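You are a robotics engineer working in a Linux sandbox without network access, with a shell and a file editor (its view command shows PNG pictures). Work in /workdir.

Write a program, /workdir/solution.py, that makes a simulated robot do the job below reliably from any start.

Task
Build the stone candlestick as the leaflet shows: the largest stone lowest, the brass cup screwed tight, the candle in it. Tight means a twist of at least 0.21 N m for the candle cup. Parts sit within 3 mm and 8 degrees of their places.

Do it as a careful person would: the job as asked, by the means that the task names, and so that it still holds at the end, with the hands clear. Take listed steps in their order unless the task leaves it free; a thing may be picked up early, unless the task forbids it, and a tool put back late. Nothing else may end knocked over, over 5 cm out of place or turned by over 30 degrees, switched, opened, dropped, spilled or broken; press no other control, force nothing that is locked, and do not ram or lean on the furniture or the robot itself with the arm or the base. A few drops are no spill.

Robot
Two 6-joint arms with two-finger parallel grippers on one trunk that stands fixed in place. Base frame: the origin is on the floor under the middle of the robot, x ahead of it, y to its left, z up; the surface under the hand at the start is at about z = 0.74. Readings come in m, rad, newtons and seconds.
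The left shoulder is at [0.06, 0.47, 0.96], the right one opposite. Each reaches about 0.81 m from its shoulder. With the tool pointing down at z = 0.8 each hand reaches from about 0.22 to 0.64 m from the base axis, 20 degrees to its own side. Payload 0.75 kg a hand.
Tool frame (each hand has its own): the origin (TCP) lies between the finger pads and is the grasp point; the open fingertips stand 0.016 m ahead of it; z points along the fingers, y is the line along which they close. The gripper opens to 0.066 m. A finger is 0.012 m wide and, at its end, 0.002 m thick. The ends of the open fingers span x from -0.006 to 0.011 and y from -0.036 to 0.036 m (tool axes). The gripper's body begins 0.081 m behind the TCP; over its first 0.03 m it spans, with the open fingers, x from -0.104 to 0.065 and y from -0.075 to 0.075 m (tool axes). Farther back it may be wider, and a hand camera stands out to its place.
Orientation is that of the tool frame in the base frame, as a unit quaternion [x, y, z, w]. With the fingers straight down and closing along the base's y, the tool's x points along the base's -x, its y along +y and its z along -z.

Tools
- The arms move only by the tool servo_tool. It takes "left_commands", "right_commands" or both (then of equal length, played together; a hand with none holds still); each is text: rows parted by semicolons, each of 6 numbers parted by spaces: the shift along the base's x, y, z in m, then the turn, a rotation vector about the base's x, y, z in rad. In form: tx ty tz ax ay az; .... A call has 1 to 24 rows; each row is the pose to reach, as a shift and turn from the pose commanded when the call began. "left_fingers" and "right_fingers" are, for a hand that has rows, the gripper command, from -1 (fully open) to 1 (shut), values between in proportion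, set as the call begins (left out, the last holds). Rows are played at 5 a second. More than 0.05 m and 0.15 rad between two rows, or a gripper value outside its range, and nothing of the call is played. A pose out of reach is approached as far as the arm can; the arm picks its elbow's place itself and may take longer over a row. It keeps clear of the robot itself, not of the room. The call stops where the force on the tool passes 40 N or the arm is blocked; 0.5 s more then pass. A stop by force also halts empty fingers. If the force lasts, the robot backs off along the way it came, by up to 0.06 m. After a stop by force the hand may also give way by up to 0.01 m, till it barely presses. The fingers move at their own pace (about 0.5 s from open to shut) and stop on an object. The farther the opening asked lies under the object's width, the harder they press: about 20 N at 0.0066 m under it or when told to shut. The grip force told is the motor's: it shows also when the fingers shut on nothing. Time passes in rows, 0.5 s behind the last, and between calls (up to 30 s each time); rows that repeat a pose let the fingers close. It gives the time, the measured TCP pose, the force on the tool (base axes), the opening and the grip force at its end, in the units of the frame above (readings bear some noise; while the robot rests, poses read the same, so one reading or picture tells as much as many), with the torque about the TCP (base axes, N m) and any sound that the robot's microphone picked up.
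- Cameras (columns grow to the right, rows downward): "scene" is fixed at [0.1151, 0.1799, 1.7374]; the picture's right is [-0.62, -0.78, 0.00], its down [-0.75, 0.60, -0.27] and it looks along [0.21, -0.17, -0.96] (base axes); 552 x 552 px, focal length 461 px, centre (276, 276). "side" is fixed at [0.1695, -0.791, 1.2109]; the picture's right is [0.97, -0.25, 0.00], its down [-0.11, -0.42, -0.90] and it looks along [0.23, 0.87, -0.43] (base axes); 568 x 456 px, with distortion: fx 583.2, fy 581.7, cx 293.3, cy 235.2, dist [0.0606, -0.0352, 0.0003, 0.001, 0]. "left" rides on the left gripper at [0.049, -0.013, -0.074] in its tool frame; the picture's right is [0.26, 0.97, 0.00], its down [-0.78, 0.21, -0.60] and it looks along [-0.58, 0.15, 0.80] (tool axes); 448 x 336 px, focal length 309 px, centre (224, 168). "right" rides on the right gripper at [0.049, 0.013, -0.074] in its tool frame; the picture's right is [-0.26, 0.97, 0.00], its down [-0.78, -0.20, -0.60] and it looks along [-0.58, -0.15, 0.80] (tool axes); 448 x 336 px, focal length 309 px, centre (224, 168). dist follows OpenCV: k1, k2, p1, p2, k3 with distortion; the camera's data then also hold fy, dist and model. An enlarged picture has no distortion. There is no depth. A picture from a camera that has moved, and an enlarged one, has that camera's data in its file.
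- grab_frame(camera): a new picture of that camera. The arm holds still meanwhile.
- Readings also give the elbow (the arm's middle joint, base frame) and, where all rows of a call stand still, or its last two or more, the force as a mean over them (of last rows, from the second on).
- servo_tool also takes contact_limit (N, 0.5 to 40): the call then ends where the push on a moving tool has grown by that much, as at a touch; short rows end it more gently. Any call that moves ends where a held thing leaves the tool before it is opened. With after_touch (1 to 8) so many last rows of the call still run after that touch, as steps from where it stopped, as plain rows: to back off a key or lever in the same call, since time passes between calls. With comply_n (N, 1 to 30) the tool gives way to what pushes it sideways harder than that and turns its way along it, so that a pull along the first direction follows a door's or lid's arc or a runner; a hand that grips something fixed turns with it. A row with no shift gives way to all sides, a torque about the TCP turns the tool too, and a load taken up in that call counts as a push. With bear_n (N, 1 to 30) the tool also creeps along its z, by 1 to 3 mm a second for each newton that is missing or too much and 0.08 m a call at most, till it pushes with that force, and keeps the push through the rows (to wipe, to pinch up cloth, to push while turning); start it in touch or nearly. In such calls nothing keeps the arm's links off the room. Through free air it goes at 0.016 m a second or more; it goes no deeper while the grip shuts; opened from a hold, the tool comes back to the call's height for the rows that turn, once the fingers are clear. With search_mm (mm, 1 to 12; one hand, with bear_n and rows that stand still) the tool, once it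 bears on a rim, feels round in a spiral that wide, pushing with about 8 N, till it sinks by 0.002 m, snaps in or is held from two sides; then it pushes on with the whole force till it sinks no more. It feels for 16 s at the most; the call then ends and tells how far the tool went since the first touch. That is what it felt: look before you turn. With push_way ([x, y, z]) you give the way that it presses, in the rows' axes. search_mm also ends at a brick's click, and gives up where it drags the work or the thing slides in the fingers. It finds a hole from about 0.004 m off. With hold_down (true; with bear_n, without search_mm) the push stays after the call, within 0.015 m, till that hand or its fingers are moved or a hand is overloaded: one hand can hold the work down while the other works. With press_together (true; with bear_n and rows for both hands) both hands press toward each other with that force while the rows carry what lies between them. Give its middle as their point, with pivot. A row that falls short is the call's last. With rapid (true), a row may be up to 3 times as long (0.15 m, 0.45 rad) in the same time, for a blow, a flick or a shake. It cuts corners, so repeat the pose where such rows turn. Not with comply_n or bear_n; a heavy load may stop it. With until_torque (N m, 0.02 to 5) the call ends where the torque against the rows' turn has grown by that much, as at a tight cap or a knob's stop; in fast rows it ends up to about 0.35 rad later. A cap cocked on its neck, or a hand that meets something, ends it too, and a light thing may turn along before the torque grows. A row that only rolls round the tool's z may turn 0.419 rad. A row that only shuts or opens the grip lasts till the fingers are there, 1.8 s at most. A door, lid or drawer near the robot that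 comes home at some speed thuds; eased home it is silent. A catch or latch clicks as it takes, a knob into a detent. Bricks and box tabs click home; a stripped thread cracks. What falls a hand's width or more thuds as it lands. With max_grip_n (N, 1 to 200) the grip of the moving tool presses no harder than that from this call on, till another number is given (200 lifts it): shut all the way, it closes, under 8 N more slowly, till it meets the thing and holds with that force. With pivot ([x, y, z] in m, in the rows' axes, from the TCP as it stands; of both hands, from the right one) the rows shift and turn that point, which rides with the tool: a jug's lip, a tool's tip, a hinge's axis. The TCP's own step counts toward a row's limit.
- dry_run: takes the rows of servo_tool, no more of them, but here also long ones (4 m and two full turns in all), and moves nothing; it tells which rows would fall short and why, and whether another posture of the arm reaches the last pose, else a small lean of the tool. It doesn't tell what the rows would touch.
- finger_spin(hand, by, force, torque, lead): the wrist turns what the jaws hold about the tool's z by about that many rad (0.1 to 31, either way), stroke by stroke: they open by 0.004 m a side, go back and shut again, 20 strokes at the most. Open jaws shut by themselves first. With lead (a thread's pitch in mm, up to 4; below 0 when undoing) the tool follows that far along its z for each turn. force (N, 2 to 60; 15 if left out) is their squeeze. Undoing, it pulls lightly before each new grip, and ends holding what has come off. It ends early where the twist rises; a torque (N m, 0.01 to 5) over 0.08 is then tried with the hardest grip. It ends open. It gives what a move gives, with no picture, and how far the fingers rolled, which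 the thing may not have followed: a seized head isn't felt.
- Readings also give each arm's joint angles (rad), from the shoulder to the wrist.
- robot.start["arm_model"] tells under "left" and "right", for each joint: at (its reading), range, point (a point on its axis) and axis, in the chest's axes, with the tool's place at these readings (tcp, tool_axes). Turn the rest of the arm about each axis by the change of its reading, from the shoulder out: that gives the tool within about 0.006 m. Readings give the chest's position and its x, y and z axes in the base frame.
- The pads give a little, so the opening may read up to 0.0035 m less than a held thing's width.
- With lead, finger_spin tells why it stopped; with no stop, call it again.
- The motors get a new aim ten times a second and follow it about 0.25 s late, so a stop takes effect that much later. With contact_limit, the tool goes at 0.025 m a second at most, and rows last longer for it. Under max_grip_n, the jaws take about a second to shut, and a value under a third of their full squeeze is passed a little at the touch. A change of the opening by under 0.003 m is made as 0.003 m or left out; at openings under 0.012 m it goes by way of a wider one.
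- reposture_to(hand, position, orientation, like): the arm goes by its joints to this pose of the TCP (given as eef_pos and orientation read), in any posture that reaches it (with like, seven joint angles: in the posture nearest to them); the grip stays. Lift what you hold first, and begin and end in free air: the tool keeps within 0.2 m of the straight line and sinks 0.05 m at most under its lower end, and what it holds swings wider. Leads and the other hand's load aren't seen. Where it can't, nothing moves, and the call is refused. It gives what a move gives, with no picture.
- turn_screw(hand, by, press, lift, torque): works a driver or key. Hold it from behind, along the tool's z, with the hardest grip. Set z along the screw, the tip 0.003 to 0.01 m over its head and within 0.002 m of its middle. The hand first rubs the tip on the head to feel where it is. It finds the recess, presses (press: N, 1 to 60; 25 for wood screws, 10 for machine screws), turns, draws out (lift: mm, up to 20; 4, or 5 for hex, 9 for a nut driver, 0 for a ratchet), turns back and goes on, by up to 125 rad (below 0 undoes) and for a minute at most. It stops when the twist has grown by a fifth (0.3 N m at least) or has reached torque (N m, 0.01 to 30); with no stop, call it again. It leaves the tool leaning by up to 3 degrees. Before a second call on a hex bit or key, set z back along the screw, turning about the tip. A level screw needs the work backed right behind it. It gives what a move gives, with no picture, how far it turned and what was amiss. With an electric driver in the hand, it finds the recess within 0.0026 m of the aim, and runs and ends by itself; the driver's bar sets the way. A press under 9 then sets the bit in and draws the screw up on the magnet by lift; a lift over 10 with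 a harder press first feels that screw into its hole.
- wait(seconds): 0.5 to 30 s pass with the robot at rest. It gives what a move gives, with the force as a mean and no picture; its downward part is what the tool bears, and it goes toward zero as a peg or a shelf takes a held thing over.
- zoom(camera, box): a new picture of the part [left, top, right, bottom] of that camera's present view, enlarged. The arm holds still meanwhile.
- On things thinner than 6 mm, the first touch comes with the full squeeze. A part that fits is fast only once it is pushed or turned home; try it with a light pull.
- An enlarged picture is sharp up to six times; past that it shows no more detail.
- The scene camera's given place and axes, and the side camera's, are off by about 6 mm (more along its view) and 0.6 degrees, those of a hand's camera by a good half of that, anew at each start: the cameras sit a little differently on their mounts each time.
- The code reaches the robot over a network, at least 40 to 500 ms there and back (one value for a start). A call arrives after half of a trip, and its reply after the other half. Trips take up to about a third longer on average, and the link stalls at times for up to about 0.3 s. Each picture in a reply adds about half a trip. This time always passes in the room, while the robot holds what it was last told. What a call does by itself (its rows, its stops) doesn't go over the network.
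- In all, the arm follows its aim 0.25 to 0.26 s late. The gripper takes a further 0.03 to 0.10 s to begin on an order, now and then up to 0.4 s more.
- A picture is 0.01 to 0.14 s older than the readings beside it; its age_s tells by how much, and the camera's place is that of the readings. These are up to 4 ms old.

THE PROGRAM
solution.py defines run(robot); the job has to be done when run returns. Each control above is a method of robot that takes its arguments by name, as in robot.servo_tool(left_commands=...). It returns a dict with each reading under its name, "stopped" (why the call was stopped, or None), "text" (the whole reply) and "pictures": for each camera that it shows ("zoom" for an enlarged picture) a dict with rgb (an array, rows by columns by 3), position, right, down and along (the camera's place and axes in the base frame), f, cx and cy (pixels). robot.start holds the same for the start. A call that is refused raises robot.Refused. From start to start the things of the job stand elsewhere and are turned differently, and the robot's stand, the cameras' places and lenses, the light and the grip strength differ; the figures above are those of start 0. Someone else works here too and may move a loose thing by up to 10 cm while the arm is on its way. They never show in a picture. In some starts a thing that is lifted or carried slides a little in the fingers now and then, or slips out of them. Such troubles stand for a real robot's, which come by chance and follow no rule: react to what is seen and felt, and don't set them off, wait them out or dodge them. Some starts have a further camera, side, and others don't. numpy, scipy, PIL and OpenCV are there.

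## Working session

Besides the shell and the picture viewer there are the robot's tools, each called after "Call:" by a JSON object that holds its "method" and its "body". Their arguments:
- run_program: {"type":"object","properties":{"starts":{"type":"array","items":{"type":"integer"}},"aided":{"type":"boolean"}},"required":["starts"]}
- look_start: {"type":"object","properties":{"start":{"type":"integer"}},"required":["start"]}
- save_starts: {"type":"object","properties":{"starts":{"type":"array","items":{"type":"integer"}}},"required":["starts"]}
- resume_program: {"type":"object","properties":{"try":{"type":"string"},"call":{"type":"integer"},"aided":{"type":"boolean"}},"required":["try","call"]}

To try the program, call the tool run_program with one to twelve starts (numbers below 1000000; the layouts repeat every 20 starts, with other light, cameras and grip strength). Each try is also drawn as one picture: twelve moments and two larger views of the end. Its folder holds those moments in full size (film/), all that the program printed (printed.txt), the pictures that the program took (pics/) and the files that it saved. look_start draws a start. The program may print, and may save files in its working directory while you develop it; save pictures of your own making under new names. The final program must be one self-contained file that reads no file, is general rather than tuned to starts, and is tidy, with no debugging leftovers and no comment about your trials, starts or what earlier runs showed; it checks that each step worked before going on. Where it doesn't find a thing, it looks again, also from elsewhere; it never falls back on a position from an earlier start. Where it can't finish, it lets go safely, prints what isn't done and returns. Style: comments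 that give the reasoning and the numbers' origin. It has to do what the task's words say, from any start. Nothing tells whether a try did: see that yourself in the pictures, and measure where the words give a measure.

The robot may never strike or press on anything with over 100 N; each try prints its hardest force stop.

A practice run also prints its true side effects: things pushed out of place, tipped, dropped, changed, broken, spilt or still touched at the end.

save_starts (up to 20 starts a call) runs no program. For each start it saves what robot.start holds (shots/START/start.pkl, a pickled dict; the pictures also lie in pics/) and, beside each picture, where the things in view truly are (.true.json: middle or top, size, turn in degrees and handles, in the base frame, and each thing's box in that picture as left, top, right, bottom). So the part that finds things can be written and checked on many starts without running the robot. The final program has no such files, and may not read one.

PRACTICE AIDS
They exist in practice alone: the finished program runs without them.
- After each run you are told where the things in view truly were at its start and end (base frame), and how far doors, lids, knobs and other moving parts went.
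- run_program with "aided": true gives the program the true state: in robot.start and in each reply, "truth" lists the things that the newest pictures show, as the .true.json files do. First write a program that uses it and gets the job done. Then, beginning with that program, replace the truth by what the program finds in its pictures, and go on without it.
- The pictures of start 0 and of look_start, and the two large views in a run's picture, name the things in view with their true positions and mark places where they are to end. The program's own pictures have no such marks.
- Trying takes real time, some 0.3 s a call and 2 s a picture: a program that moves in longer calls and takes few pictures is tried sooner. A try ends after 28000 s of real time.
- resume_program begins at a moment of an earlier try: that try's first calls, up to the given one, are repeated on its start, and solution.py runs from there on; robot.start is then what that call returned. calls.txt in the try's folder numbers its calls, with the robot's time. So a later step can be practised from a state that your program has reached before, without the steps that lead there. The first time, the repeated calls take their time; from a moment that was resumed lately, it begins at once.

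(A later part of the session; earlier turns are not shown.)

```bash
cd /workdir; python3 - <<'E'
import json
for s in range(20):
    seen={}
    for c in ['scene','side','left','right']:
        try: t=json.load(open(f'shots/{s}/pics/000_{c}.true.json'))
        except: continue
        for th in t['things']: seen[(th['name'],tuple(th['centre']))]=th
    print('---',s)
    for th in seen.values(): print('  ',th['name'],th['centre'],th['size'],th['yaw'],th['tilt'],th['foot_top_z'], {k:v for k,v in th.items() if k not in ('name','centre','size','yaw','tilt','foot_top_z','box')} or '')
E
```

```text
--- 0
   slate plinth [0.498, -0.064, 0.816] [0.13, 0.13, 0.152] -120.0 0 [0.74, 0.892] 
   drilled stone [0.33, -0.087, 0.752] [0.086, 0.055, 0.024] -84.0 0 [0.74, 0.764] 
   drilled stone [0.465, 0.346, 0.759] [0.075, 0.052, 0.022] -20.0 0 [0.748, 0.77] 
   drilled stone [0.533, 0.113, 0.756] [0.066, 0.046, 0.021] 60.0 22 [0.733, 0.779] 
   drilled stone [0.334, 0.308, 0.757] [0.056, 0.042, 0.019] 22.0 0 [0.748, 0.767] 
   drilled stone [0.465, 0.223, 0.757] [0.046, 0.037, 0.018] 12.0 0 [0.748, 0.766] 
   wooden collar [0.352, -0.284, 0.761] [0.028, 0.028, 0.01] 94.0 0 [0.756, 0.766] 
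   drip dish [0.437, -0.284, 0.76] [0.054, 0.054, 0.009] 94.0 0 [0.756, 0.765] 
   candle [0.447, -0.368, 0.798] [0.021, 0.021, 0.1] 94.0 0 [0.748, 0.848] 
   candle cup [0.374, -0.338, 0.765] [0.029, 0.029, 0.034] 157.0 0 [0.748, 0.782] 
   fittings board [0.4, -0.326, 0.752] [0.17, 0.17, 0.024] -86.0 0 [0.74, 0.764] 
   stone board [0.415, 0.226, 0.744] [0.26, 0.23, 0.008] -92.0 0 [0.74, 0.748] 
   leaflet [0.721, -0.006, 0.873] [0.42, 0.193, 0.265] -86.0 0 [0.74, 1.005] 
--- 1
   slate plinth [0.55, 0.09, 0.816] [0.13, 0.13, 0.152] -79.0 0 [0.74, 0.892] 
   drilled stone [0.39, -0.004, 0.752] [0.086, 0.055, 0.024] 131.0 0 [0.74, 0.764] 
   drilled stone [0.5, 0.432, 0.759] [0.075, 0.052, 0.022] 2.0 0 [0.748, 0.77] 
   drilled stone [0.354, 0.101, 0.75] [0.066, 0.046, 0.021] -111.0 0 [0.74, 0.761] 
   drilled stone [0.43, 0.525, 0.749] [0.056, 0.042, 0.019] 2.0 0 [0.74, 0.759] 
   drilled stone [0.487, 0.351, 0.757] [0.046, 0.037, 0.018] -136.0 0 [0.748, 0.766] 
   wooden collar [0.412, -0.144, 0.761] [0.028, 0.028, 0.01] 95.0 0 [0.756, 0.766] 
   drip dish [0.497, -0.142, 0.76] [0.054, 0.054, 0.009] 95.0 0 [0.756, 0.765] 
   candle [0.51, -0.226, 0.798] [0.021, 0.021, 0.1] 95.0 0 [0.748, 0.848] 
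   candle cup [0.421, -0.234, 0.765] [0.029, 0.029, 0.034] 95.0 0 [0.748, 0.782] 
   fittings board [0.461, -0.185, 0.752] [0.17, 0.17, 0.024] -85.0 0 [0.74, 0.764] 
   stone board [0.463, 0.34, 0.744] [0.26, 0.23, 0.008] -81.0 0 [0.74, 0.748] 
--- 2
   slate plinth [0.497, 0.041, 0.816] [0.13, 0.13, 0.152] -98.0 0 [0.74, 0.892] 
   drilled stone [0.523, 0.215, 0.76] [0.086, 0.055, 0.024] 178.0 0 [0.748, 0.772] 
   drilled stone [0.416, 0.4, 0.759] [0.075, 0.052, 0.022] 6.0 0 [0.748, 0.77] 
   drilled stone [0.299, 0.01, 0.75] [0.066, 0.046, 0.021] -170.0 0 [0.74, 0.761] 
   drilled stone [0.286, 0.347, 0.757] [0.056, 0.042, 0.019] -69.0 0 [0.748, 0.767] 
   drilled stone [0.36, 0.27, 0.757] [0.046, 0.037, 0.018] 143.0 0 [0.748, 0.766] 
   wooden collar [0.374, -0.17, 0.761] [0.028, 0.028, 0.01] 86.0 0 [0.756, 0.766] 
   drip dish [0.458, -0.18, 0.76] [0.054, 0.054, 0.009] 86.0 0 [0.756, 0.765] 
   candle [0.457, -0.265, 0.798] [0.021, 0.021, 0.1] 86.0 0 [0.748, 0.848] 
   candle cup [0.368, -0.259, 0.765] [0.029, 0.029, 0.034] 86.0 0 [0.748, 0.782] 
   fittings board [0.415, -0.218, 0.752] [0.17, 0.17, 0.024] -94.0 0 [0.74, 0.764] 
   stone board [0.386, 0.305, 0.744] [0.26, 0.23, 0.008] -77.0 0 [0.74, 0.748] 
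--- 3
   slate plinth [0.476, -0.011, 0.816] [0.13, 0.13, 0.152] 1.0 0 [0.74, 0.892] 
   drilled stone [0.477, 0.128, 0.76] [0.086, 0.055, 0.024] 108.0 0 [0.748, 0.772] 
   drilled stone [0.363, 0.384, 0.757] [0.075, 0.052, 0.022] 95.0 16 [0.736, 0.778] 
   drilled stone [0.534, 0.228, 0.758] [0.066, 0.046, 0.021] 14.0 0 [0.748, 0.769] 
   drilled stone [0.333, 0.039, 0.749] [0.056, 0.042, 0.019] 50.0 0 [0.74, 0.759] 
   drilled stone [0.455, 0.259, 0.757] [0.046, 0.037, 0.018] -16.0 0 [0.748, 0.766] 
   wooden collar [0.38, -0.222, 0.761] [0.028, 0.028, 0.01] 88.0 0 [0.756, 0.766] 
   drip dish [0.465, -0.231, 0.76] [0.054, 0.054, 0.009] 88.0 0 [0.756, 0.765] 
   candle [0.466, -0.316, 0.798] [0.021, 0.021, 0.1] 88.0 0 [0.748, 0.848] 
   candle cup [0.37, -0.273, 0.765] [0.029, 0.029, 0.034] -114.0 0 [0.748, 0.782] 
   stone board [0.443, 0.249, 0.744] [0.26, 0.23, 0.008] -88.0 0 [0.74, 0.748] 
   fittings board [0.423, -0.269, 0.752] [0.17, 0.17, 0.024] -92.0 0 [0.74, 0.764] 
--- 4
   slate plinth [0.465, -0.063, 0.816] [0.13, 0.13, 0.152] -89.0 0 [0.74, 0.892] 
   drilled stone [0.455, 0.1, 0.76] [0.086, 0.055, 0.024] 43.0 0 [0.748, 0.772] 
   drilled stone [0.42, 0.309, 0.759] [0.075, 0.052, 0.022] 12.0 0 [0.748, 0.77] 
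   drilled stone [0.339, -0.177, 0.75] [0.066, 0.046, 0.021] 163.0 0 [0.74, 0.761] 
   drilled stone [0.32, 0.122, 0.757] [0.056, 0.042, 0.019] -95.0 0 [0.748, 0.767] 
   drilled stone [0.394, 0.178, 0.757] [0.046, 0.037, 0.018] -10.0 0 [0.748, 0.766] 
   wooden collar [0.364, -0.278, 0.761] [0.028, 0.028, 0.01] 94.0 0 [0.756, 0.766] 
   drip dish [0.449, -0.278, 0.76] [0.054, 0.054, 0.009] 94.0 0 [0.756, 0.765] 
   candle [0.459, -0.362, 0.798] [0.021, 0.021, 0.1] 94.0 0 [0.748, 0.848] 
   candle cup [0.369, -0.368, 0.765] [0.029, 0.029, 0.034] 94.0 0 [0.748, 0.782] 
   stone board [0.399, 0.212, 0.744] [0.26, 0.23, 0.008] -71.0 0 [0.74, 0.748] 
   fittings board [0.411, -0.32, 0.752] [0.17, 0.17, 0.024] -86.0 0 [0.74, 0.764] 
   leaflet [0.742, -0.097, 0.873] [0.42, 0.193, 0.265] -86.0 0 [0.74, 1.005] 
--- 5
   slate plinth [0.456, -0.006, 0.816] [0.13, 0.13, 0.152] -53.0 0 [0.74, 0.892] 
   drilled stone [0.489, 0.214, 0.752] [0.086, 0.055, 0.024] -103.0 0 [0.74, 0.764] 
   drilled stone [0.317, 0.441, 0.759] [0.075, 0.052, 0.022] 57.0 0 [0.748, 0.77] 
   drilled stone [0.337, 0.22, 0.758] [0.066, 0.046, 0.021] 161.0 0 [0.748, 0.769] 
   drilled stone [0.284, 0.001, 0.749] [0.056, 0.042, 0.019] 102.0 0 [0.74, 0.759] 
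   drilled stone [0.384, 0.289, 0.757] [0.046, 0.037, 0.018] -121.0 0 [0.748, 0.766] 
   wooden collar [0.323, -0.167, 0.761] [0.028, 0.028, 0.01] 84.0 0 [0.756, 0.766] 
   drip dish [0.407, -0.181, 0.76] [0.054, 0.054, 0.009] 84.0 0 [0.756, 0.765] 
   candle [0.404, -0.266, 0.798] [0.021, 0.021, 0.1] 84.0 0 [0.748, 0.848] 
   candle cup [0.36, -0.237, 0.765] [0.029, 0.029, 0.034] -25.0 0 [0.748, 0.782] 
   fittings board [0.363, -0.217, 0.752] [0.17, 0.17, 0.024] -96.0 0 [0.74, 0.764] 
   stone board [0.345, 0.325, 0.744] [0.26, 0.23, 0.008] -99.0 0 [0.74, 0.748] 
   leaflet [0.719, 0.085, 0.873] [0.42, 0.193, 0.265] -84.0 0 [0.74, 1.005] 
--- 6
   slate plinth [0.526, -0.085, 0.816] [0.13, 0.13, 0.152] -151.0 0 [0.74, 0.892] 
   drilled stone [0.536, 0.078, 0.752] [0.086, 0.055, 0.024] -144.0 0 [0.74, 0.764] 
   drilled stone [0.424, 0.312, 0.759] [0.075, 0.052, 0.022] -1.0 0 [0.748, 0.77] 
   drilled stone [0.362, -0.07, 0.75] [0.066, 0.046, 0.021] 42.0 0 [0.74, 0.761] 
   drilled stone [0.278, 0.212, 0.757] [0.056, 0.042, 0.019] 103.0 0 [0.748, 0.767] 
   drilled stone [0.432, 0.226, 0.757] [0.046, 0.037, 0.018] 20.0 0 [0.748, 0.766] 
   wooden collar [0.374, -0.286, 0.761] [0.028, 0.028, 0.01] 88.0 0 [0.756, 0.766] 
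   drip dish [0.459, -0.294, 0.76] [0.054, 0.054, 0.009] 88.0 0 [0.756, 0.765] 
   candle [0.461, -0.379, 0.798] [0.021, 0.021, 0.1] 88.0 0 [0.748, 0.848] 
   candle cup [0.359, -0.352, 0.765] [0.029, 0.029, 0.034] -121.0 0 [0.748, 0.782] 
   stone board [0.382, 0.221, 0.744] [0.26, 0.23, 0.008] -84.0 0 [0.74, 0.748] 
   fittings board [0.417, -0.332, 0.752] [0.17, 0.17, 0.024] -92.0 0 [0.74, 0.764] 
--- 7
   slate plinth [0.571, 0.064, 0.816] [0.13, 0.13, 0.152] -156.0 0 [0.74, 0.892] 
   drilled stone [0.51, 0.229, 0.758] [0.086, 0.055, 0.024] -179.0 25 [0.736, 0.781] 
   drilled stone [0.493, 0.51, 0.755] [0.075, 0.052, 0.022] -9.0 16 [0.735, 0.774] 
   drilled stone [0.346, 0.117, 0.75] [0.066, 0.046, 0.021] -127.0 0 [0.74, 0.761] 
   drilled stone [0.397, 0.349, 0.757] [0.056, 0.042, 0.019] 82.0 0 [0.748, 0.767] 
   drilled stone [0.467, 0.393, 0.757] [0.046, 0.037, 0.018] -5.0 0 [0.748, 0.766] 
   wooden collar [0.411, -0.121, 0.761] [0.028, 0.028, 0.01] 87.0 0 [0.756, 0.766] 
   drip dish [0.496, -0.13, 0.76] [0.054, 0.054, 0.009] 87.0 0 [0.756, 0.765] 
   candle [0.497, -0.215, 0.798] [0.021, 0.021, 0.1] 87.0 0 [0.748, 0.848] 
   candle cup [0.435, -0.174, 0.765] [0.029, 0.029, 0.034] -93.0 0 [0.748, 0.782] 
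   stone board [0.46, 0.365, 0.744] [0.26, 0.23, 0.008] -90.0 0 [0.74, 0.748] 
   fittings board [0.454, -0.168, 0.752] [0.17, 0.17, 0.024] -93.0 0 [0.74, 0.764] 
--- 8
   slate plinth [0.464, -0.079, 0.816] [0.13, 0.13, 0.152] 35.0 0 [0.74, 0.892] 
   drilled stone [0.316, 0.087, 0.758] [0.086, 0.055, 0.024] -168.0 24 [0.733, 0.783] 
   drilled stone [0.398, 0.351, 0.759] [0.075, 0.052, 0.022] 179.0 0 [0.748, 0.77] 
   drilled stone [0.509, 0.13, 0.758] [0.066, 0.046, 0.021] 144.0 0 [0.748, 0.769] 
   drilled stone [0.305, 0.353, 0.757] [0.056, 0.042, 0.019] -78.0 0 [0.748, 0.767] 
   drilled stone [0.407, 0.194, 0.757] [0.046, 0.037, 0.018] 6.0 0 [0.748, 0.766] 
   wooden collar [0.365, -0.277, 0.761] [0.028, 0.028, 0.01] 91.0 0 [0.756, 0.766] 
   drip dish [0.45, -0.281, 0.76] [0.054, 0.054, 0.009] 91.0 0 [0.756, 0.765] 
   candle [0.457, -0.366, 0.798] [0.021, 0.021, 0.1] 91.0 0 [0.748, 0.848] 
   candle cup [0.355, -0.355, 0.765] [0.029, 0.029, 0.034] -131.0 0 [0.748, 0.782] 
   fittings board [0.411, -0.321, 0.752] [0.17, 0.17, 0.024] -89.0 0 [0.74, 0.764] 
   stone board [0.392, 0.23, 0.744] [0.26, 0.23, 0.008] -86.0 0 [0.74, 0.748] 
--- 9
   slate plinth [0.498, 0.006, 0.816] [0.13, 0.13, 0.152] 33.0 0 [0.74, 0.892] 
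   drilled stone [0.321, 0.068, 0.752] [0.086, 0.055, 0.024] 133.0 0 [0.74, 0.764] 
   drilled stone [0.468, 0.409, 0.759] [0.075, 0.052, 0.022] -16.0 0 [0.748, 0.77] 
   drilled stone [0.297, -0.049, 0.75] [0.066, 0.046, 0.021] -116.0 0 [0.74, 0.761] 
   drilled stone [0.432, 0.176, 0.752] [0.056, 0.042, 0.019] -70.0 12 [0.735, 0.769] 
   drilled stone [0.419, 0.332, 0.757] [0.046, 0.037, 0.018] -120.0 0 [0.748, 0.766] 
   wooden collar [0.373, -0.165, 0.761] [0.028, 0.028, 0.01] 92.0 0 [0.756, 0.766] 
   drip dish [0.459, -0.167, 0.76] [0.054, 0.054, 0.009] 92.0 0 [0.756, 0.765] 
   candle [0.467, -0.251, 0.798] [0.021, 0.021, 0.1] 92.0 0 [0.748, 0.848] 
   candle cup [0.377, -0.255, 0.765] [0.029, 0.029, 0.034] 92.0 0 [0.748, 0.782] 
   fittings board [0.42, -0.208, 0.752] [0.17, 0.17, 0.024] -88.0 0 [0.74, 0.764] 
   stone board [0.404, 0.333, 0.744] [0.26, 0.23, 0.008] -99.0 0 [0.74, 0.748] 
--- 10
   slate plinth [0.447, -0.103, 0.816] [0.13, 0.13, 0.152] -128.0 0 [0.74, 0.892] 
   drilled stone [0.428, 0.07, 0.757] [0.086, 0.055, 0.024] 122.0 16 [0.732, 0.782] 
   drilled stone [0.413, 0.329, 0.759] [0.075, 0.052, 0.022] 98.0 0 [0.748, 0.77] 
   drilled stone [0.293, -0.123, 0.75] [0.066, 0.046, 0.021] 168.0 0 [0.74, 0.761] 
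   drilled stone [0.294, -0.048, 0.749] [0.056, 0.042, 0.019] -24.0 0 [0.74, 0.759] 
   drilled stone [0.33, 0.179, 0.757] [0.046, 0.037, 0.018] 77.0 0 [0.748, 0.766] 
   wooden collar [0.325, -0.278, 0.761] [0.028, 0.028, 0.01] 86.0 0 [0.756, 0.766] 
   drip dish [0.409, -0.289, 0.76] [0.054, 0.054, 0.009] 86.0 0 [0.756, 0.765] 
   candle [0.409, -0.374, 0.798] [0.021, 0.021, 0.1] 86.0 0 [0.748, 0.848] 
   candle cup [0.319, -0.368, 0.765] [0.029, 0.029, 0.034] 86.0 0 [0.748, 0.782] 
   fittings board [0.367, -0.326, 0.752] [0.17, 0.17, 0.024] -94.0 0 [0.74, 0.764] 
   stone board [0.335, 0.224, 0.744] [0.26, 0.23, 0.008] -103.0 0 [0.74, 0.748] 
   leaflet [0.716, -0.066, 0.873] [0.42, 0.193, 0.265] -107.0 0 [0.74, 1.005] 
--- 11
   slate plinth [0.372, -0.114, 0.816] [0.13, 0.13, 0.152] -12.0 0 [0.74, 0.892] 
   drilled stone [0.498, 0.045, 0.753] [0.086, 0.055, 0.024] -169.0 6 [0.738, 0.768] 
   drilled stone [0.369, 0.359, 0.751] [0.075, 0.052, 0.022] -96.0 0 [0.74, 0.762] 
   drilled stone [0.351, 0.058, 0.758] [0.066, 0.046, 0.021] -15.0 0 [0.748, 0.769] 
   drilled stone [0.493, 0.231, 0.749] [0.056, 0.042, 0.019] 112.0 0 [0.74, 0.759] 
   drilled stone [0.395, 0.157, 0.757] [0.046, 0.037, 0.018] -94.0 0 [0.748, 0.766] 
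   wooden collar [0.317, -0.281, 0.761] [0.028, 0.028, 0.01] 91.0 0 [0.756, 0.766] 
   drip dish [0.402, -0.285, 0.76] [0.054, 0.054, 0.009] 91.0 0 [0.756, 0.765] 
   candle [0.408, -0.37, 0.798] [0.021, 0.021, 0.1] 91.0 0 [0.748, 0.848] 
   candle cup [0.363, -0.344, 0.765] [0.029, 0.029, 0.034] -99.0 0 [0.748, 0.782] 
   stone board [0.355, 0.173, 0.744] [0.26, 0.23, 0.008] -78.0 0 [0.74, 0.748] 
   fittings board [0.362, -0.325, 0.752] [0.17, 0.17, 0.024] -89.0 0 [0.74, 0.764] 
--- 12
   slate plinth [0.447, -0.111, 0.816] [0.13, 0.13, 0.152] -99.0 0 [0.74, 0.892] 
   drilled stone [0.522, 0.084, 0.757] [0.086, 0.055, 0.024] -79.0 21 [0.735, 0.779] 
   drilled stone [0.427, 0.281, 0.759] [0.075, 0.052, 0.022] -1.0 0 [0.748, 0.77] 
   drilled stone [0.298, 0.305, 0.758] [0.066, 0.046, 0.021] -28.0 0 [0.748, 0.769] 
   drilled stone [0.412, 0.402, 0.749] [0.056, 0.042, 0.019] -39.0 0 [0.74, 0.759] 
   drilled stone [0.353, 0.196, 0.757] [0.046, 0.037, 0.018] -91.0 0 [0.748, 0.766] 
   wooden collar [0.375, -0.269, 0.761] [0.028, 0.028, 0.01] 83.0 0 [0.756, 0.766] 
   drip dish [0.459, -0.283, 0.76] [0.054, 0.054, 0.009] 83.0 0 [0.756, 0.765] 
   candle [0.454, -0.368, 0.798] [0.021, 0.021, 0.1] 83.0 0 [0.748, 0.848] 
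   candle cup [0.377, -0.346, 0.765] [0.029, 0.029, 0.034] -147.0 0 [0.748, 0.782] 
   fittings board [0.415, -0.318, 0.752] [0.17, 0.17, 0.024] -97.0 0 [0.74, 0.764] 
   stone board [0.385, 0.191, 0.744] [0.26, 0.23, 0.008] -84.0 0 [0.74, 0.748] 
--- 13
   slate plinth [0.513, -0.047, 0.816] [0.13, 0.13, 0.152] 48.0 0 [0.74, 0.892] 
   drilled stone [0.558, 0.249, 0.759] [0.086, 0.055, 0.024] -3.0 16 [0.736, 0.783] 
   drilled stone [0.449, 0.366, 0.759] [0.075, 0.052, 0.022] -112.0 0 [0.748, 0.77] 
   drilled stone [0.344, 0.258, 0.758] [0.066, 0.046, 0.021] -160.0 0 [0.748, 0.769] 
   drilled stone [0.362, 0.116, 0.753] [0.056, 0.042, 0.019] -135.0 16 [0.734, 0.772] 
   drilled stone [0.47, 0.274, 0.757] [0.046, 0.037, 0.018] -77.0 0 [0.748, 0.766] 
   wooden collar [0.401, -0.226, 0.761] [0.028, 0.028, 0.01] 100.0 0 [0.756, 0.766] 
   drip dish [0.486, -0.216, 0.76] [0.054, 0.054, 0.009] 100.0 0 [0.756, 0.765] 
   candle [0.506, -0.298, 0.798] [0.021, 0.021, 0.1] 100.0 0 [0.748, 0.848] 
   candle cup [0.417, -0.315, 0.765] [0.029, 0.029, 0.034] 100.0 0 [0.748, 0.782] 
   stone board [0.439, 0.258, 0.744] [0.26, 0.23, 0.008] -92.0 0 [0.74, 0.748] 
   fittings board [0.454, -0.262, 0.752] [0.17, 0.17, 0.024] -80.0 0 [0.74, 0.764] 
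--- 14
   slate plinth [0.485, 0.002, 0.816] [0.13, 0.13, 0.152] 56.0 0 [0.74, 0.892] 
   drilled stone [0.512, 0.167, 0.76] [0.086, 0.055, 0.024] -110.0 0 [0.748, 0.772] 
   drilled stone [0.47, 0.342, 0.759] [0.075, 0.052, 0.022] -4.0 0 [0.748, 0.77] 
   drilled stone [0.376, 0.161, 0.758] [0.066, 0.046, 0.021] 173.0 0 [0.748, 0.769] 
   drilled stone [0.321, 0.317, 0.757] [0.056, 0.042, 0.019] -58.0 0 [0.748, 0.767] 
   drilled stone [0.473, 0.255, 0.757] [0.046, 0.037, 0.018] 17.0 0 [0.748, 0.766] 
   wooden collar [0.421, -0.231, 0.761] [0.028, 0.028, 0.01] 94.0 0 [0.756, 0.766] 
   drip dish [0.506, -0.231, 0.76] [0.054, 0.054, 0.009] 94.0 0 [0.756, 0.765] 
   candle [0.517, -0.315, 0.798] [0.021, 0.021, 0.1] 94.0 0 [0.748, 0.848] 
   candle cup [0.442, -0.284, 0.765] [0.029, 0.029, 0.034] 80.0 0 [0.748, 0.782] 
   stone board [0.423, 0.254, 0.744] [0.26, 0.23, 0.008] -87.0 0 [0.74, 0.748] 
   fittings board [0.469, -0.273, 0.752] [0.17, 0.17, 0.024] -86.0 0 [0.74, 0.764] 
--- 15
   slate plinth [0.474, -0.005, 0.816] [0.13, 0.13, 0.152] 97.0 0 [0.74, 0.892] 
   drilled stone [0.517, 0.137, 0.752] [0.086, 0.055, 0.024] 116.0 0 [0.74, 0.764] 
   drilled stone [0.392, 0.362, 0.757] [0.075, 0.052, 0.022] 145.0 20 [0.732, 0.782] 
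   drilled stone [0.316, 0.023, 0.75] [0.066, 0.046, 0.021] 0.0 0 [0.74, 0.761] 
   drilled stone [0.292, 0.161, 0.757] [0.056, 0.042, 0.019] -81.0 0 [0.748, 0.767] 
   drilled stone [0.394, 0.223, 0.757] [0.046, 0.037, 0.018] 11.0 0 [0.748, 0.766] 
   wooden collar [0.317, -0.265, 0.761] [0.028, 0.028, 0.01] 91.0 0 [0.756, 0.766] 
   drip dish [0.403, -0.269, 0.76] [0.054, 0.054, 0.009] 91.0 0 [0.756, 0.765] 
   candle [0.409, -0.354, 0.798] [0.021, 0.021, 0.1] 91.0 0 [0.748, 0.848] 
   candle cup [0.319, -0.355, 0.765] [0.029, 0.029, 0.034] 91.0 0 [0.748, 0.782] 
   stone board [0.344, 0.227, 0.744] [0.26, 0.23, 0.008] -93.0 0 [0.74, 0.748] 
   fittings board [0.363, -0.31, 0.752] [0.17, 0.17, 0.024] -89.0 0 [0.74, 0.764] 
   leaflet [0.724, -0.045, 0.873] [0.42, 0.193, 0.265] -81.0 0 [0.74, 1.005] 
--- 16
   slate plinth [0.526, 0.001, 0.816] [0.13, 0.13, 0.152] 43.0 0 [0.74, 0.892] 
   drilled stone [0.44, 0.168, 0.76] [0.086, 0.055, 0.024] -25.0 0 [0.748, 0.772] 
   drilled stone [0.389, 0.377, 0.759] [0.075, 0.052, 0.022] 45.0 0 [0.748, 0.77] 
   drilled stone [0.301, 0.144, 0.758] [0.066, 0.046, 0.021] -95.0 21 [0.736, 0.779] 
   drilled stone [0.344, 0.058, 0.749] [0.056, 0.042, 0.019] -61.0 0 [0.74, 0.759] 
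   drilled stone [0.416, 0.266, 0.757] [0.046, 0.037, 0.018] 8.0 0 [0.748, 0.766] 
   wooden collar [0.361, -0.229, 0.761] [0.028, 0.028, 0.01] 98.0 0 [0.756, 0.766] 
   drip dish [0.446, -0.222, 0.76] [0.054, 0.054, 0.009] 98.0 0 [0.756, 0.765] 
   candle [0.463, -0.305, 0.798] [0.021, 0.021, 0.1] 98.0 0 [0.748, 0.848] 
   candle cup [0.374, -0.319, 0.765] [0.029, 0.029, 0.034] 98.0 0 [0.748, 0.782] 
   stone board [0.366, 0.272, 0.744] [0.26, 0.23, 0.008] -96.0 0 [0.74, 0.748] 
   fittings board [0.412, -0.267, 0.752] [0.17, 0.17, 0.024] -82.0 0 [0.74, 0.764] 
--- 17
   slate plinth [0.495, -0.076, 0.816] [0.13, 0.13, 0.152] 164.0 0 [0.74, 0.892] 
   drilled stone [0.317, -0.151, 0.752] [0.086, 0.055, 0.024] 117.0 0 [0.74, 0.764] 
   drilled stone [0.468, 0.312, 0.759] [0.075, 0.052, 0.022] 77.0 0 [0.748, 0.77] 
   drilled stone [0.338, 0.027, 0.75] [0.066, 0.046, 0.021] -79.0 0 [0.74, 0.761] 
   drilled stone [0.51, 0.158, 0.755] [0.056, 0.042, 0.019] 128.0 21 [0.734, 0.776] 
   drilled stone [0.37, 0.192, 0.757] [0.046, 0.037, 0.018] -177.0 0 [0.748, 0.766] 
   wooden collar [0.35, -0.309, 0.761] [0.028, 0.028, 0.01] 107.0 0 [0.756, 0.766] 
   drip dish [0.433, -0.288, 0.76] [0.054, 0.054, 0.009] 107.0 0 [0.756, 0.765] 
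   candle [0.463, -0.368, 0.798] [0.021, 0.021, 0.1] 107.0 0 [0.748, 0.848] 
   candle cup [0.396, -0.364, 0.765] [0.029, 0.029, 0.034] 65.0 0 [0.748, 0.782] 
   fittings board [0.407, -0.338, 0.752] [0.17, 0.17, 0.024] -73.0 0 [0.74, 0.764] 
   stone board [0.401, 0.221, 0.744] [0.26, 0.23, 0.008] -110.0 0 [0.74, 0.748] 
--- 18
   slate plinth [0.449, -0.091, 0.816] [0.13, 0.13, 0.152] -127.0 0 [0.74, 0.892] 
   drilled stone [0.543, 0.138, 0.76] [0.086, 0.055, 0.024] -10.0 0 [0.748, 0.772] 
   drilled stone [0.392, 0.353, 0.757] [0.075, 0.052, 0.022] -82.0 17 [0.736, 0.779] 
   drilled stone [0.541, 0.268, 0.758] [0.066, 0.046, 0.021] -22.0 0 [0.748, 0.769] 
   drilled stone [0.325, 0.328, 0.757] [0.056, 0.042, 0.019] 102.0 0 [0.748, 0.767] 
   drilled stone [0.402, 0.265, 0.757] [0.046, 0.037, 0.018] 126.0 0 [0.748, 0.766] 
   wooden collar [0.361, -0.27, 0.761] [0.028, 0.028, 0.01] 92.0 0 [0.756, 0.766] 
   drip dish [0.446, -0.273, 0.76] [0.054, 0.054, 0.009] 92.0 0 [0.756, 0.765] 
   candle [0.453, -0.358, 0.798] [0.021, 0.021, 0.1] 92.0 0 [0.748, 0.848] 
   candle cup [0.382, -0.325, 0.765] [0.029, 0.029, 0.034] 110.0 0 [0.748, 0.782] 
   fittings board [0.407, -0.314, 0.752] [0.17, 0.17, 0.024] -88.0 0 [0.74, 0.764] 
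   stone board [0.447, 0.224, 0.744] [0.26, 0.23, 0.008] -81.0 0 [0.74, 0.748] 
   leaflet [0.773, -0.091, 0.873] [0.42, 0.193, 0.265] -89.0 0 [0.74, 1.005] 
--- 19
   slate plinth [0.506, -0.116, 0.816] [0.13, 0.13, 0.152] 57.0 0 [0.74, 0.892] 
   drilled stone [0.327, -0.103, 0.752] [0.086, 0.055, 0.024] -45.0 0 [0.74, 0.764] 
   drilled stone [0.353, 0.308, 0.759] [0.075, 0.052, 0.022] -23.0 0 [0.748, 0.77] 
   drilled stone [0.347, 0.002, 0.75] [0.066, 0.046, 0.021] -175.0 0 [0.74, 0.761] 
   drilled stone [0.484, 0.033, 0.749] [0.056, 0.042, 0.019] -19.0 0 [0.74, 0.759] 
   drilled stone [0.414, 0.226, 0.757] [0.046, 0.037, 0.018] 81.0 0 [0.748, 0.766] 
   wooden collar [0.352, -0.271, 0.761] [0.028, 0.028, 0.01] 94.0 0 [0.756, 0.766] 
   drip dish [0.437, -0.27, 0.76] [0.054, 0.054, 0.009] 94.0 0 [0.756, 0.765] 
   candle [0.448, -0.354, 0.798] [0.021, 0.021, 0.1] 94.0 0 [0.748, 0.848] 
   candle cup [0.378, -0.323, 0.765] [0.029, 0.029, 0.034] -50.0 0 [0.748, 0.782] 
   fittings board [0.4, -0.313, 0.752] [0.17, 0.17, 0.024] -86.0 0 [0.74, 0.764] 
   stone board [0.41, 0.215, 0.744] [0.26, 0.23, 0.008] -90.0 0 [0.74, 0.748] 
```

View /tmp/m0.png

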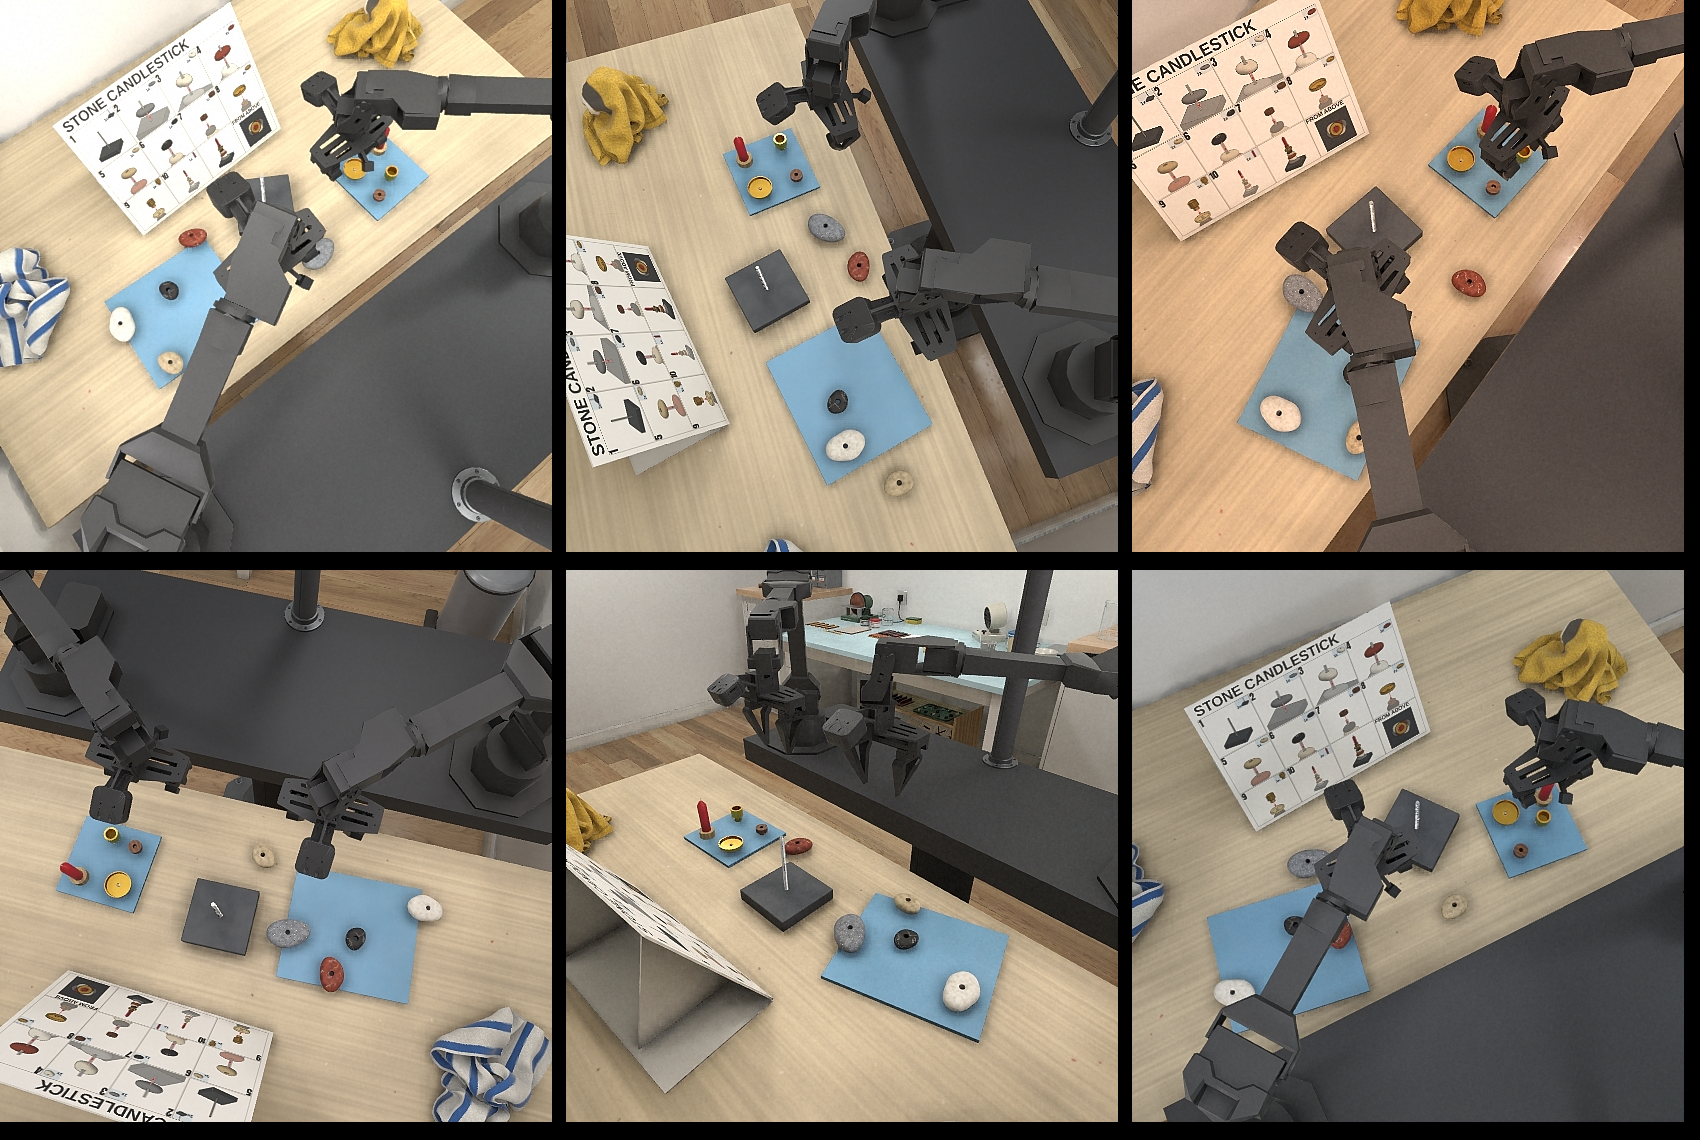

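View /tmp/m6.png

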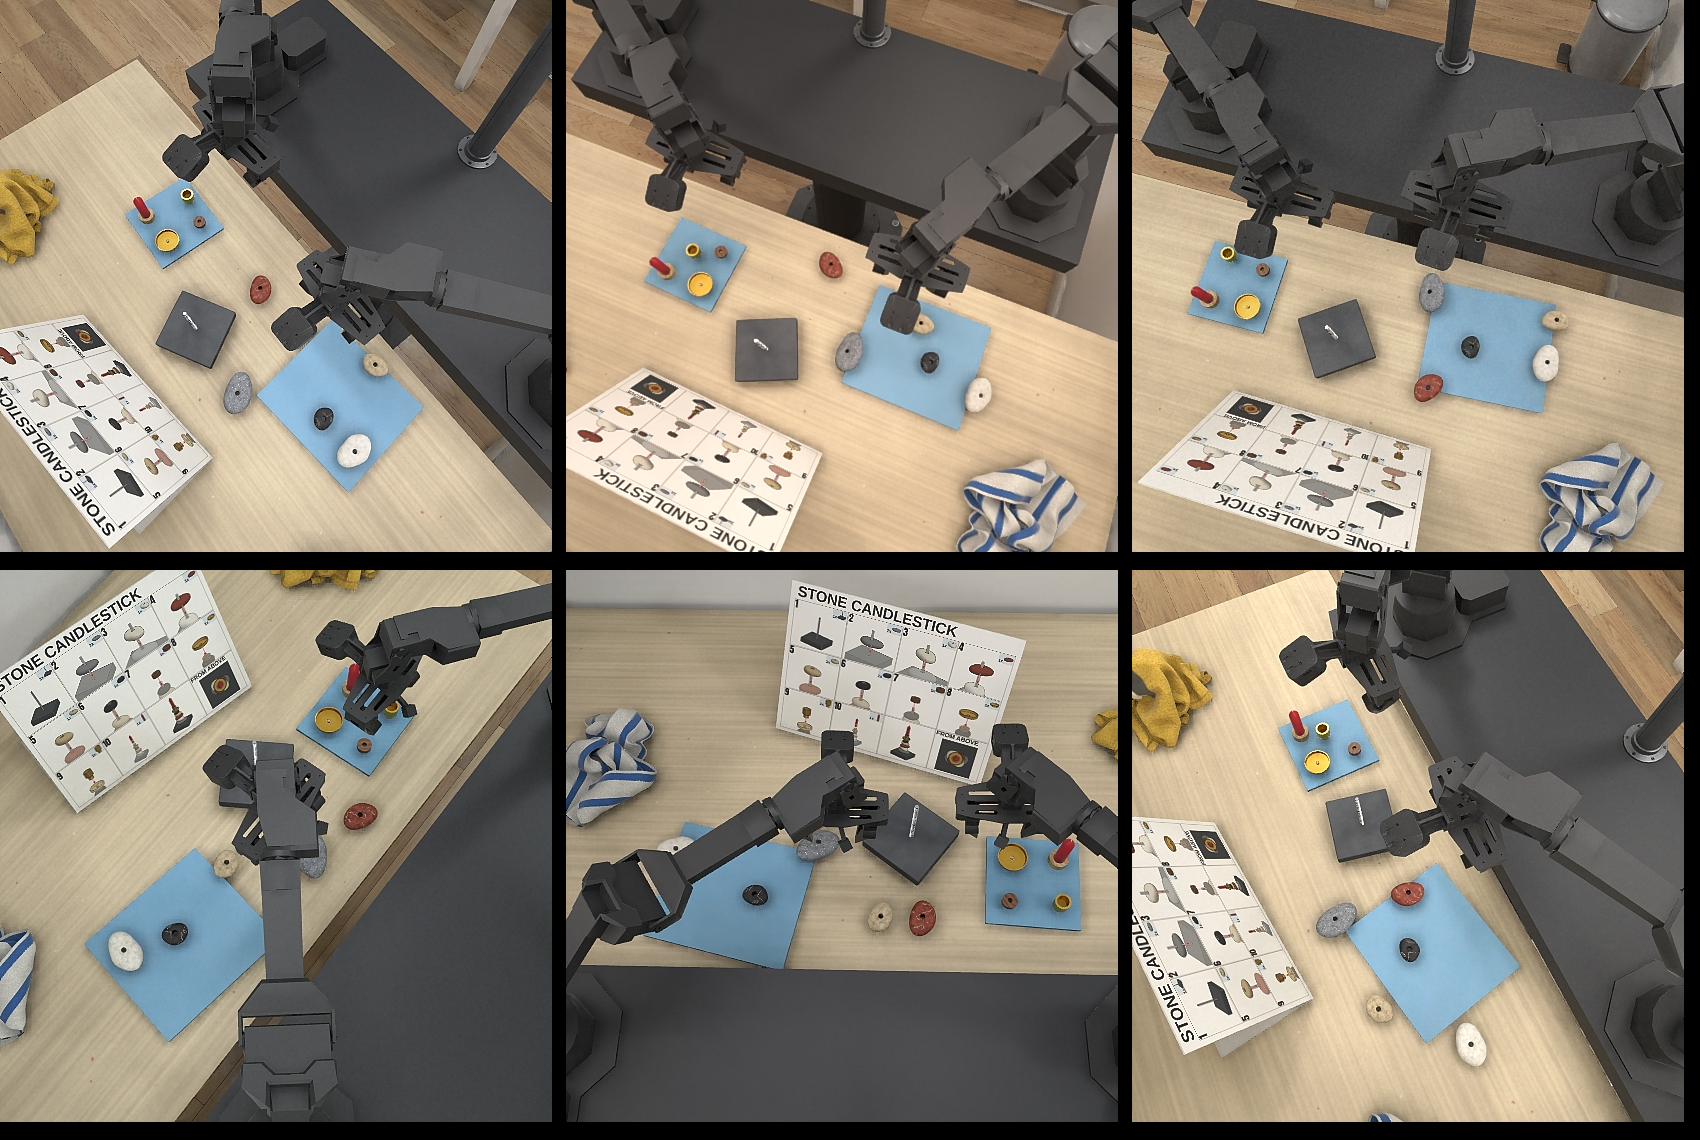

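View /tmp/m12.png

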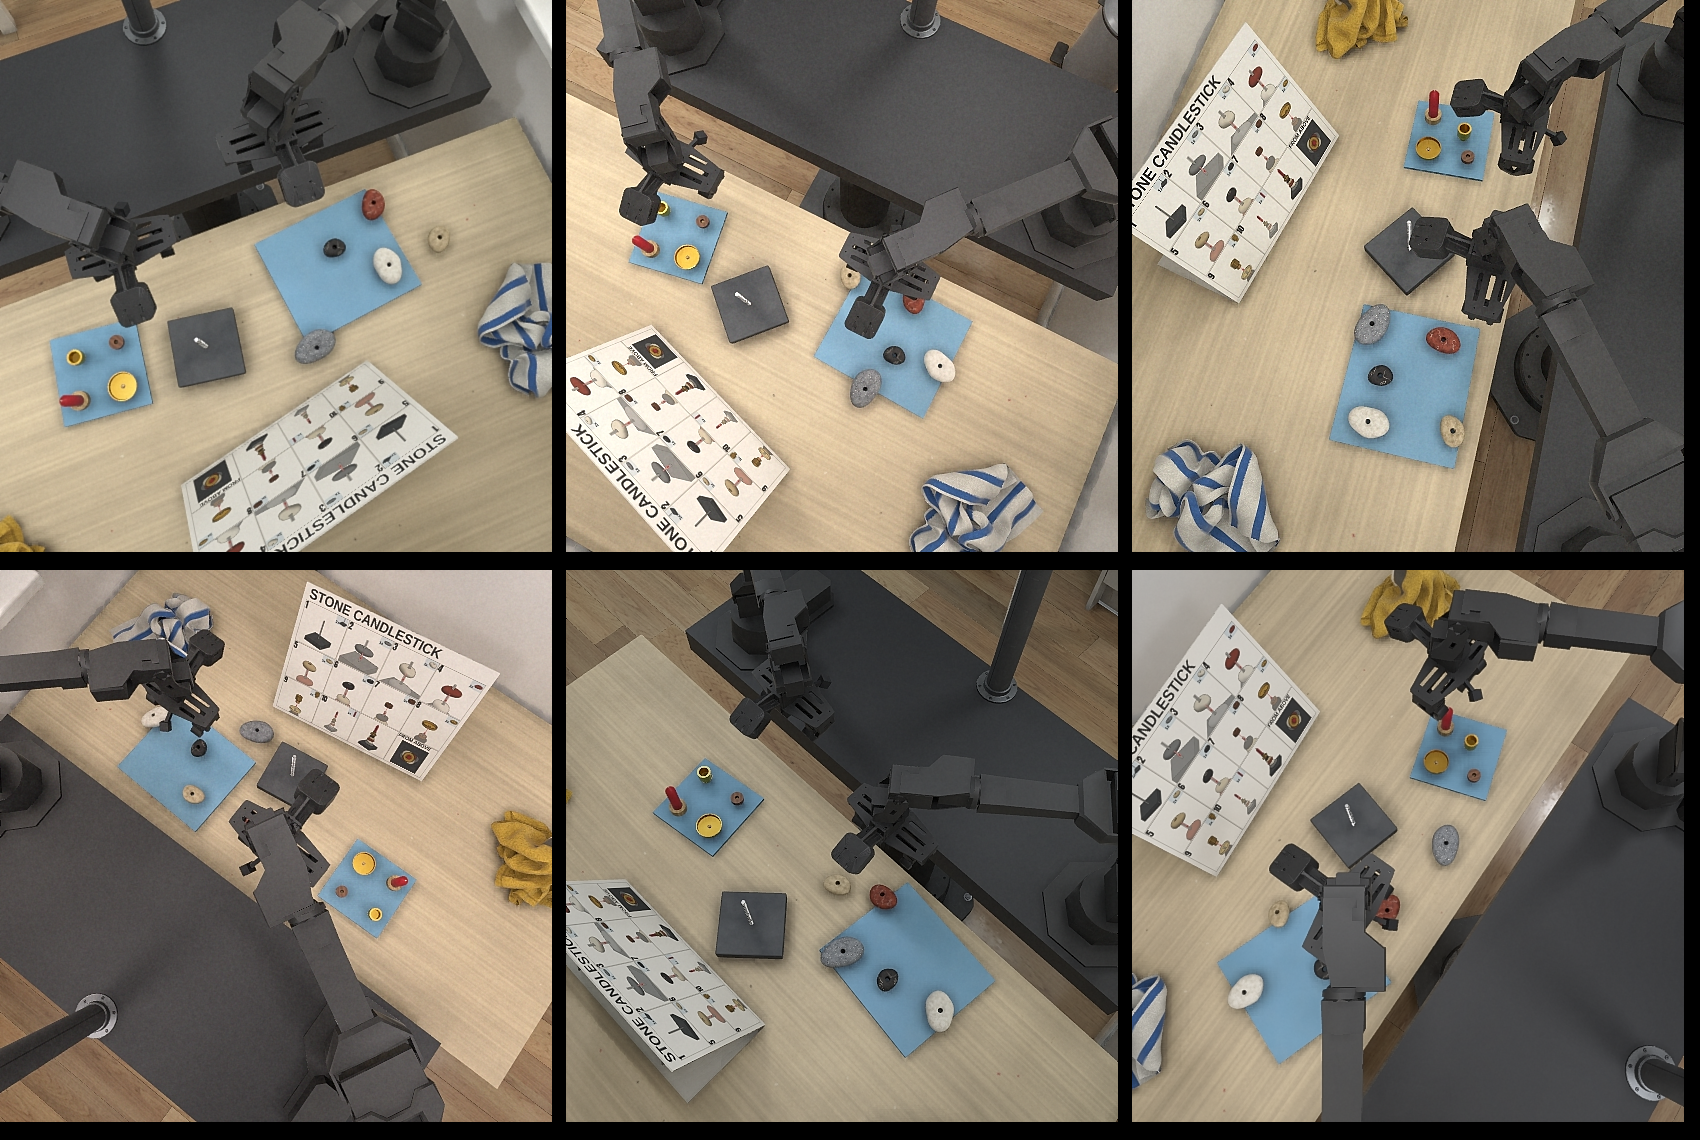

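```bash
cd /workdir; cat > solution.py <<'E'
import numpy as np, time
from PIL import Image
def run(robot):
    r=robot.servo_tool(left_commands=';'.join(f'{-0.01*i} {0.04*i} {0.01*i} 0 0 0' for i in range(1,9)),right_commands=';'.join(f'{-0.01*i} {-0.04*i} {0.01*i} 0 0 0' for i in range(1,9)))
    print(r['text']); print(r['pictures'].keys())
    for box in [(205,0,465,225),(215,25,345,125),(335,45,465,145),(205,100,335,200),(310,120,440,220),(290,210,400,320),(410,255,520,365)]:
        t=time.time()
        r=robot.zoom(camera='scene',box=list(box))
        print(time.time()-t, r['text'], {k:v for k,v in r['pictures']['zoom'].items() if k!='rgb'}, r['pictures']['zoom']['rgb'].shape, list(r.keys()))
    r=robot.zoom(camera='side',box=[284,100,568,400])
    r=robot.grab_frame(camera='left'); print(r['text'])
    r=robot.zoom(camera='left',box=[112,84,336,252]); print(r['text'],{k:v for k,v in r['pictures']['zoom'].items() if k!='rgb'}, r['pictures']['zoom']['rgb'].shape)
    print([x for x in dir(robot)])
E
```

```text
(no output)
```

Call:
{"method": "run_program", "body": {"starts": [10], "aided": true}}

```text
start 10: the program ran to its end; ended at 5 s after 11 calls; force stops 0; side effects: none; picture: runs/002_start10/film.png
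truly, at the start (base frame, m): slate plinth middle [0.447, -0.103, 0.816], turned -128.0 degrees; drilled stone middle [0.428, 0.07, 0.757], turned 122.0 degrees; drilled stone middle [0.413, 0.329, 0.759], turned 98.0 degrees; drilled stone middle [0.293, -0.123, 0.75], turned 168.0 degrees; drilled stone middle [0.294, -0.048, 0.749], turned -24.0 degrees; drilled stone middle [0.33, 0.179, 0.757], turned 77.0 degrees; wooden collar middle [0.325, -0.278, 0.761], turned 86.0 degrees; drip dish middle [0.409, -0.289, 0.76], turned 86.0 degrees; candle middle [0.409, -0.374, 0.798], turned 86.0 degrees; candle cup middle [0.319, -0.368, 0.765], turned 86.0 degrees; fittings board middle [0.367, -0.326, 0.752], turned -94.0 degrees; stone board middle [0.335, 0.224, 0.744], turned -103.0 degrees; leaflet middle [0.716, -0.066, 0.873], turned -107.0 degrees
truly, at the end (base frame, m): slate plinth middle [0.447, -0.103, 0.816], turned -128.0 degrees; drilled stone middle [0.428, 0.07, 0.757], turned 122.0 degrees; drilled stone middle [0.413, 0.329, 0.759], turned 98.0 degrees; drilled stone middle [0.293, -0.123, 0.75], turned 168.0 degrees; drilled stone middle [0.294, -0.048, 0.749], turned -24.0 degrees; drilled stone middle [0.33, 0.179, 0.757], turned 77.0 degrees; wooden collar middle [0.325, -0.278, 0.761], turned 86.0 degrees; drip dish middle [0.409, -0.289, 0.76], turned 86.0 degrees; candle middle [0.409, -0.374, 0.798], turned 86.0 degrees; candle cup middle [0.319, -0.368, 0.765], turned 86.0 degrees; stone board middle [0.335, 0.224, 0.744], turned -103.0 degrees; fittings board middle [0.367, -0.326, 0.752], turned -94.0 degrees
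ge_s': 0.116} (552, 552, 3) ['stopped', 'text', '4.25 times; it has an f, cx and cy of its own', 'truth', 'pictures']
0.7628650665283203 4.25 times; it has an f, cx and cy of its own {'position': array([-0.1185, -0.007 ,  2.0662]), 'right': array([ 0.0178, -0.9998,  0.    ]), 'down': array([-0.9247, -0.0164, -0.3803]), 'along': array([ 0.3803,  0.0068, -0.9248]), 'f': 3219.9, 'cx': 301.5, 'cy': 811.0, 'age_s': 0.087} (552, 552, 3) ['stopped', 'text', '4.25 times; it has an f, cx and cy of its own', 'truth', 'pictures']
0.7728776931762695 4.25 times; it has an f, cx and cy of its own {'position': array([-0.1185, -0.007 ,  2.0662]), 'right': array([ 0.0178, -0.9998,  0.    ]), 'down': array([-0.9247, -0.0164, -0.3803]), 'along': array([ 0.3803,  0.0068, -0.9248]), 'f': 3219.9, 'cx': -144.4, 'cy': 726.1, 'age_s': 0.09} (552, 552, 3) ['stopped', 'text', '4.25 times; it has an f, cx and cy of its own', 'truth', 'pictures']
0.754136323928833 5.02 times; it has an f, cx and cy of its own {'position': array([-0.1185, -0.007 ,  2.0662]), 'right': array([ 0.0178, -0.9998,  0.    ]), 'down': array([-0.9247, -0.0164, -0.3803]), 'along': array([ 0.3803,  0.0068, -0.9248]), 'f': 3805.3, 'cx': -70.3, 'cy': 331.2, 'age_s': 0.104} (552, 552, 3) ['stopped', 'text', '5.02 times; it has an f, cx and cy of its own', 'truth', 'pictures']
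0.6643393039703369 5.02 times; it has an f, cx and cy of its own {'position': array([-0.1185, -0.007 ,  2.0662]), 'right': array([ 0.0178, -0.9998,  0.    ]), 'down': array([-0.9247, -0.0164, -0.3803]), 'along': array([ 0.3803,  0.0068, -0.9248]), 'f': 3805.3, 'cx': -672.4, 'cy': 105.4, 'age_s': 0.087} (552, 552, 3) ['stopped', 'text', '5.02 times; it has an f, cx and cy of its own', 'truth', 'pictures']
taken
2.00 times; it has an f, cx and cy of its own {'position': array([0.2279, 0.3355, 1.1438]), 'right': array([-0.2541,  0.9671,  0.0056]), 'down': array([0.7819, 0.202 , 0.5898]), 'along': array([ 0.5693,  0.1543, -0.8075]), 'f': 617.8, 'cx': 224.0, 'cy': 168.0, 'age_s': 0.091} (336, 448, 3)
['Refused', '__class__', '__delattr__', '__dict__', '__dir__', '__doc__', '__eq__', '__firstlineno__', '__format__', '__ge__', '__getattr__', '__getattribute__', '__getstate__', '__gt__', '__hash__', '__init__', '__init_subclass__', '__le__', '__lt__', '__module__', '__ne__', '__new__', '__reduce__', '__reduce_ex__', '__repr__', '__setattr__', '__sizeof__', '__static_attributes__', '__str__', '__subclasshook__', '__weakref__', '_answer', '_n', 'start']
```

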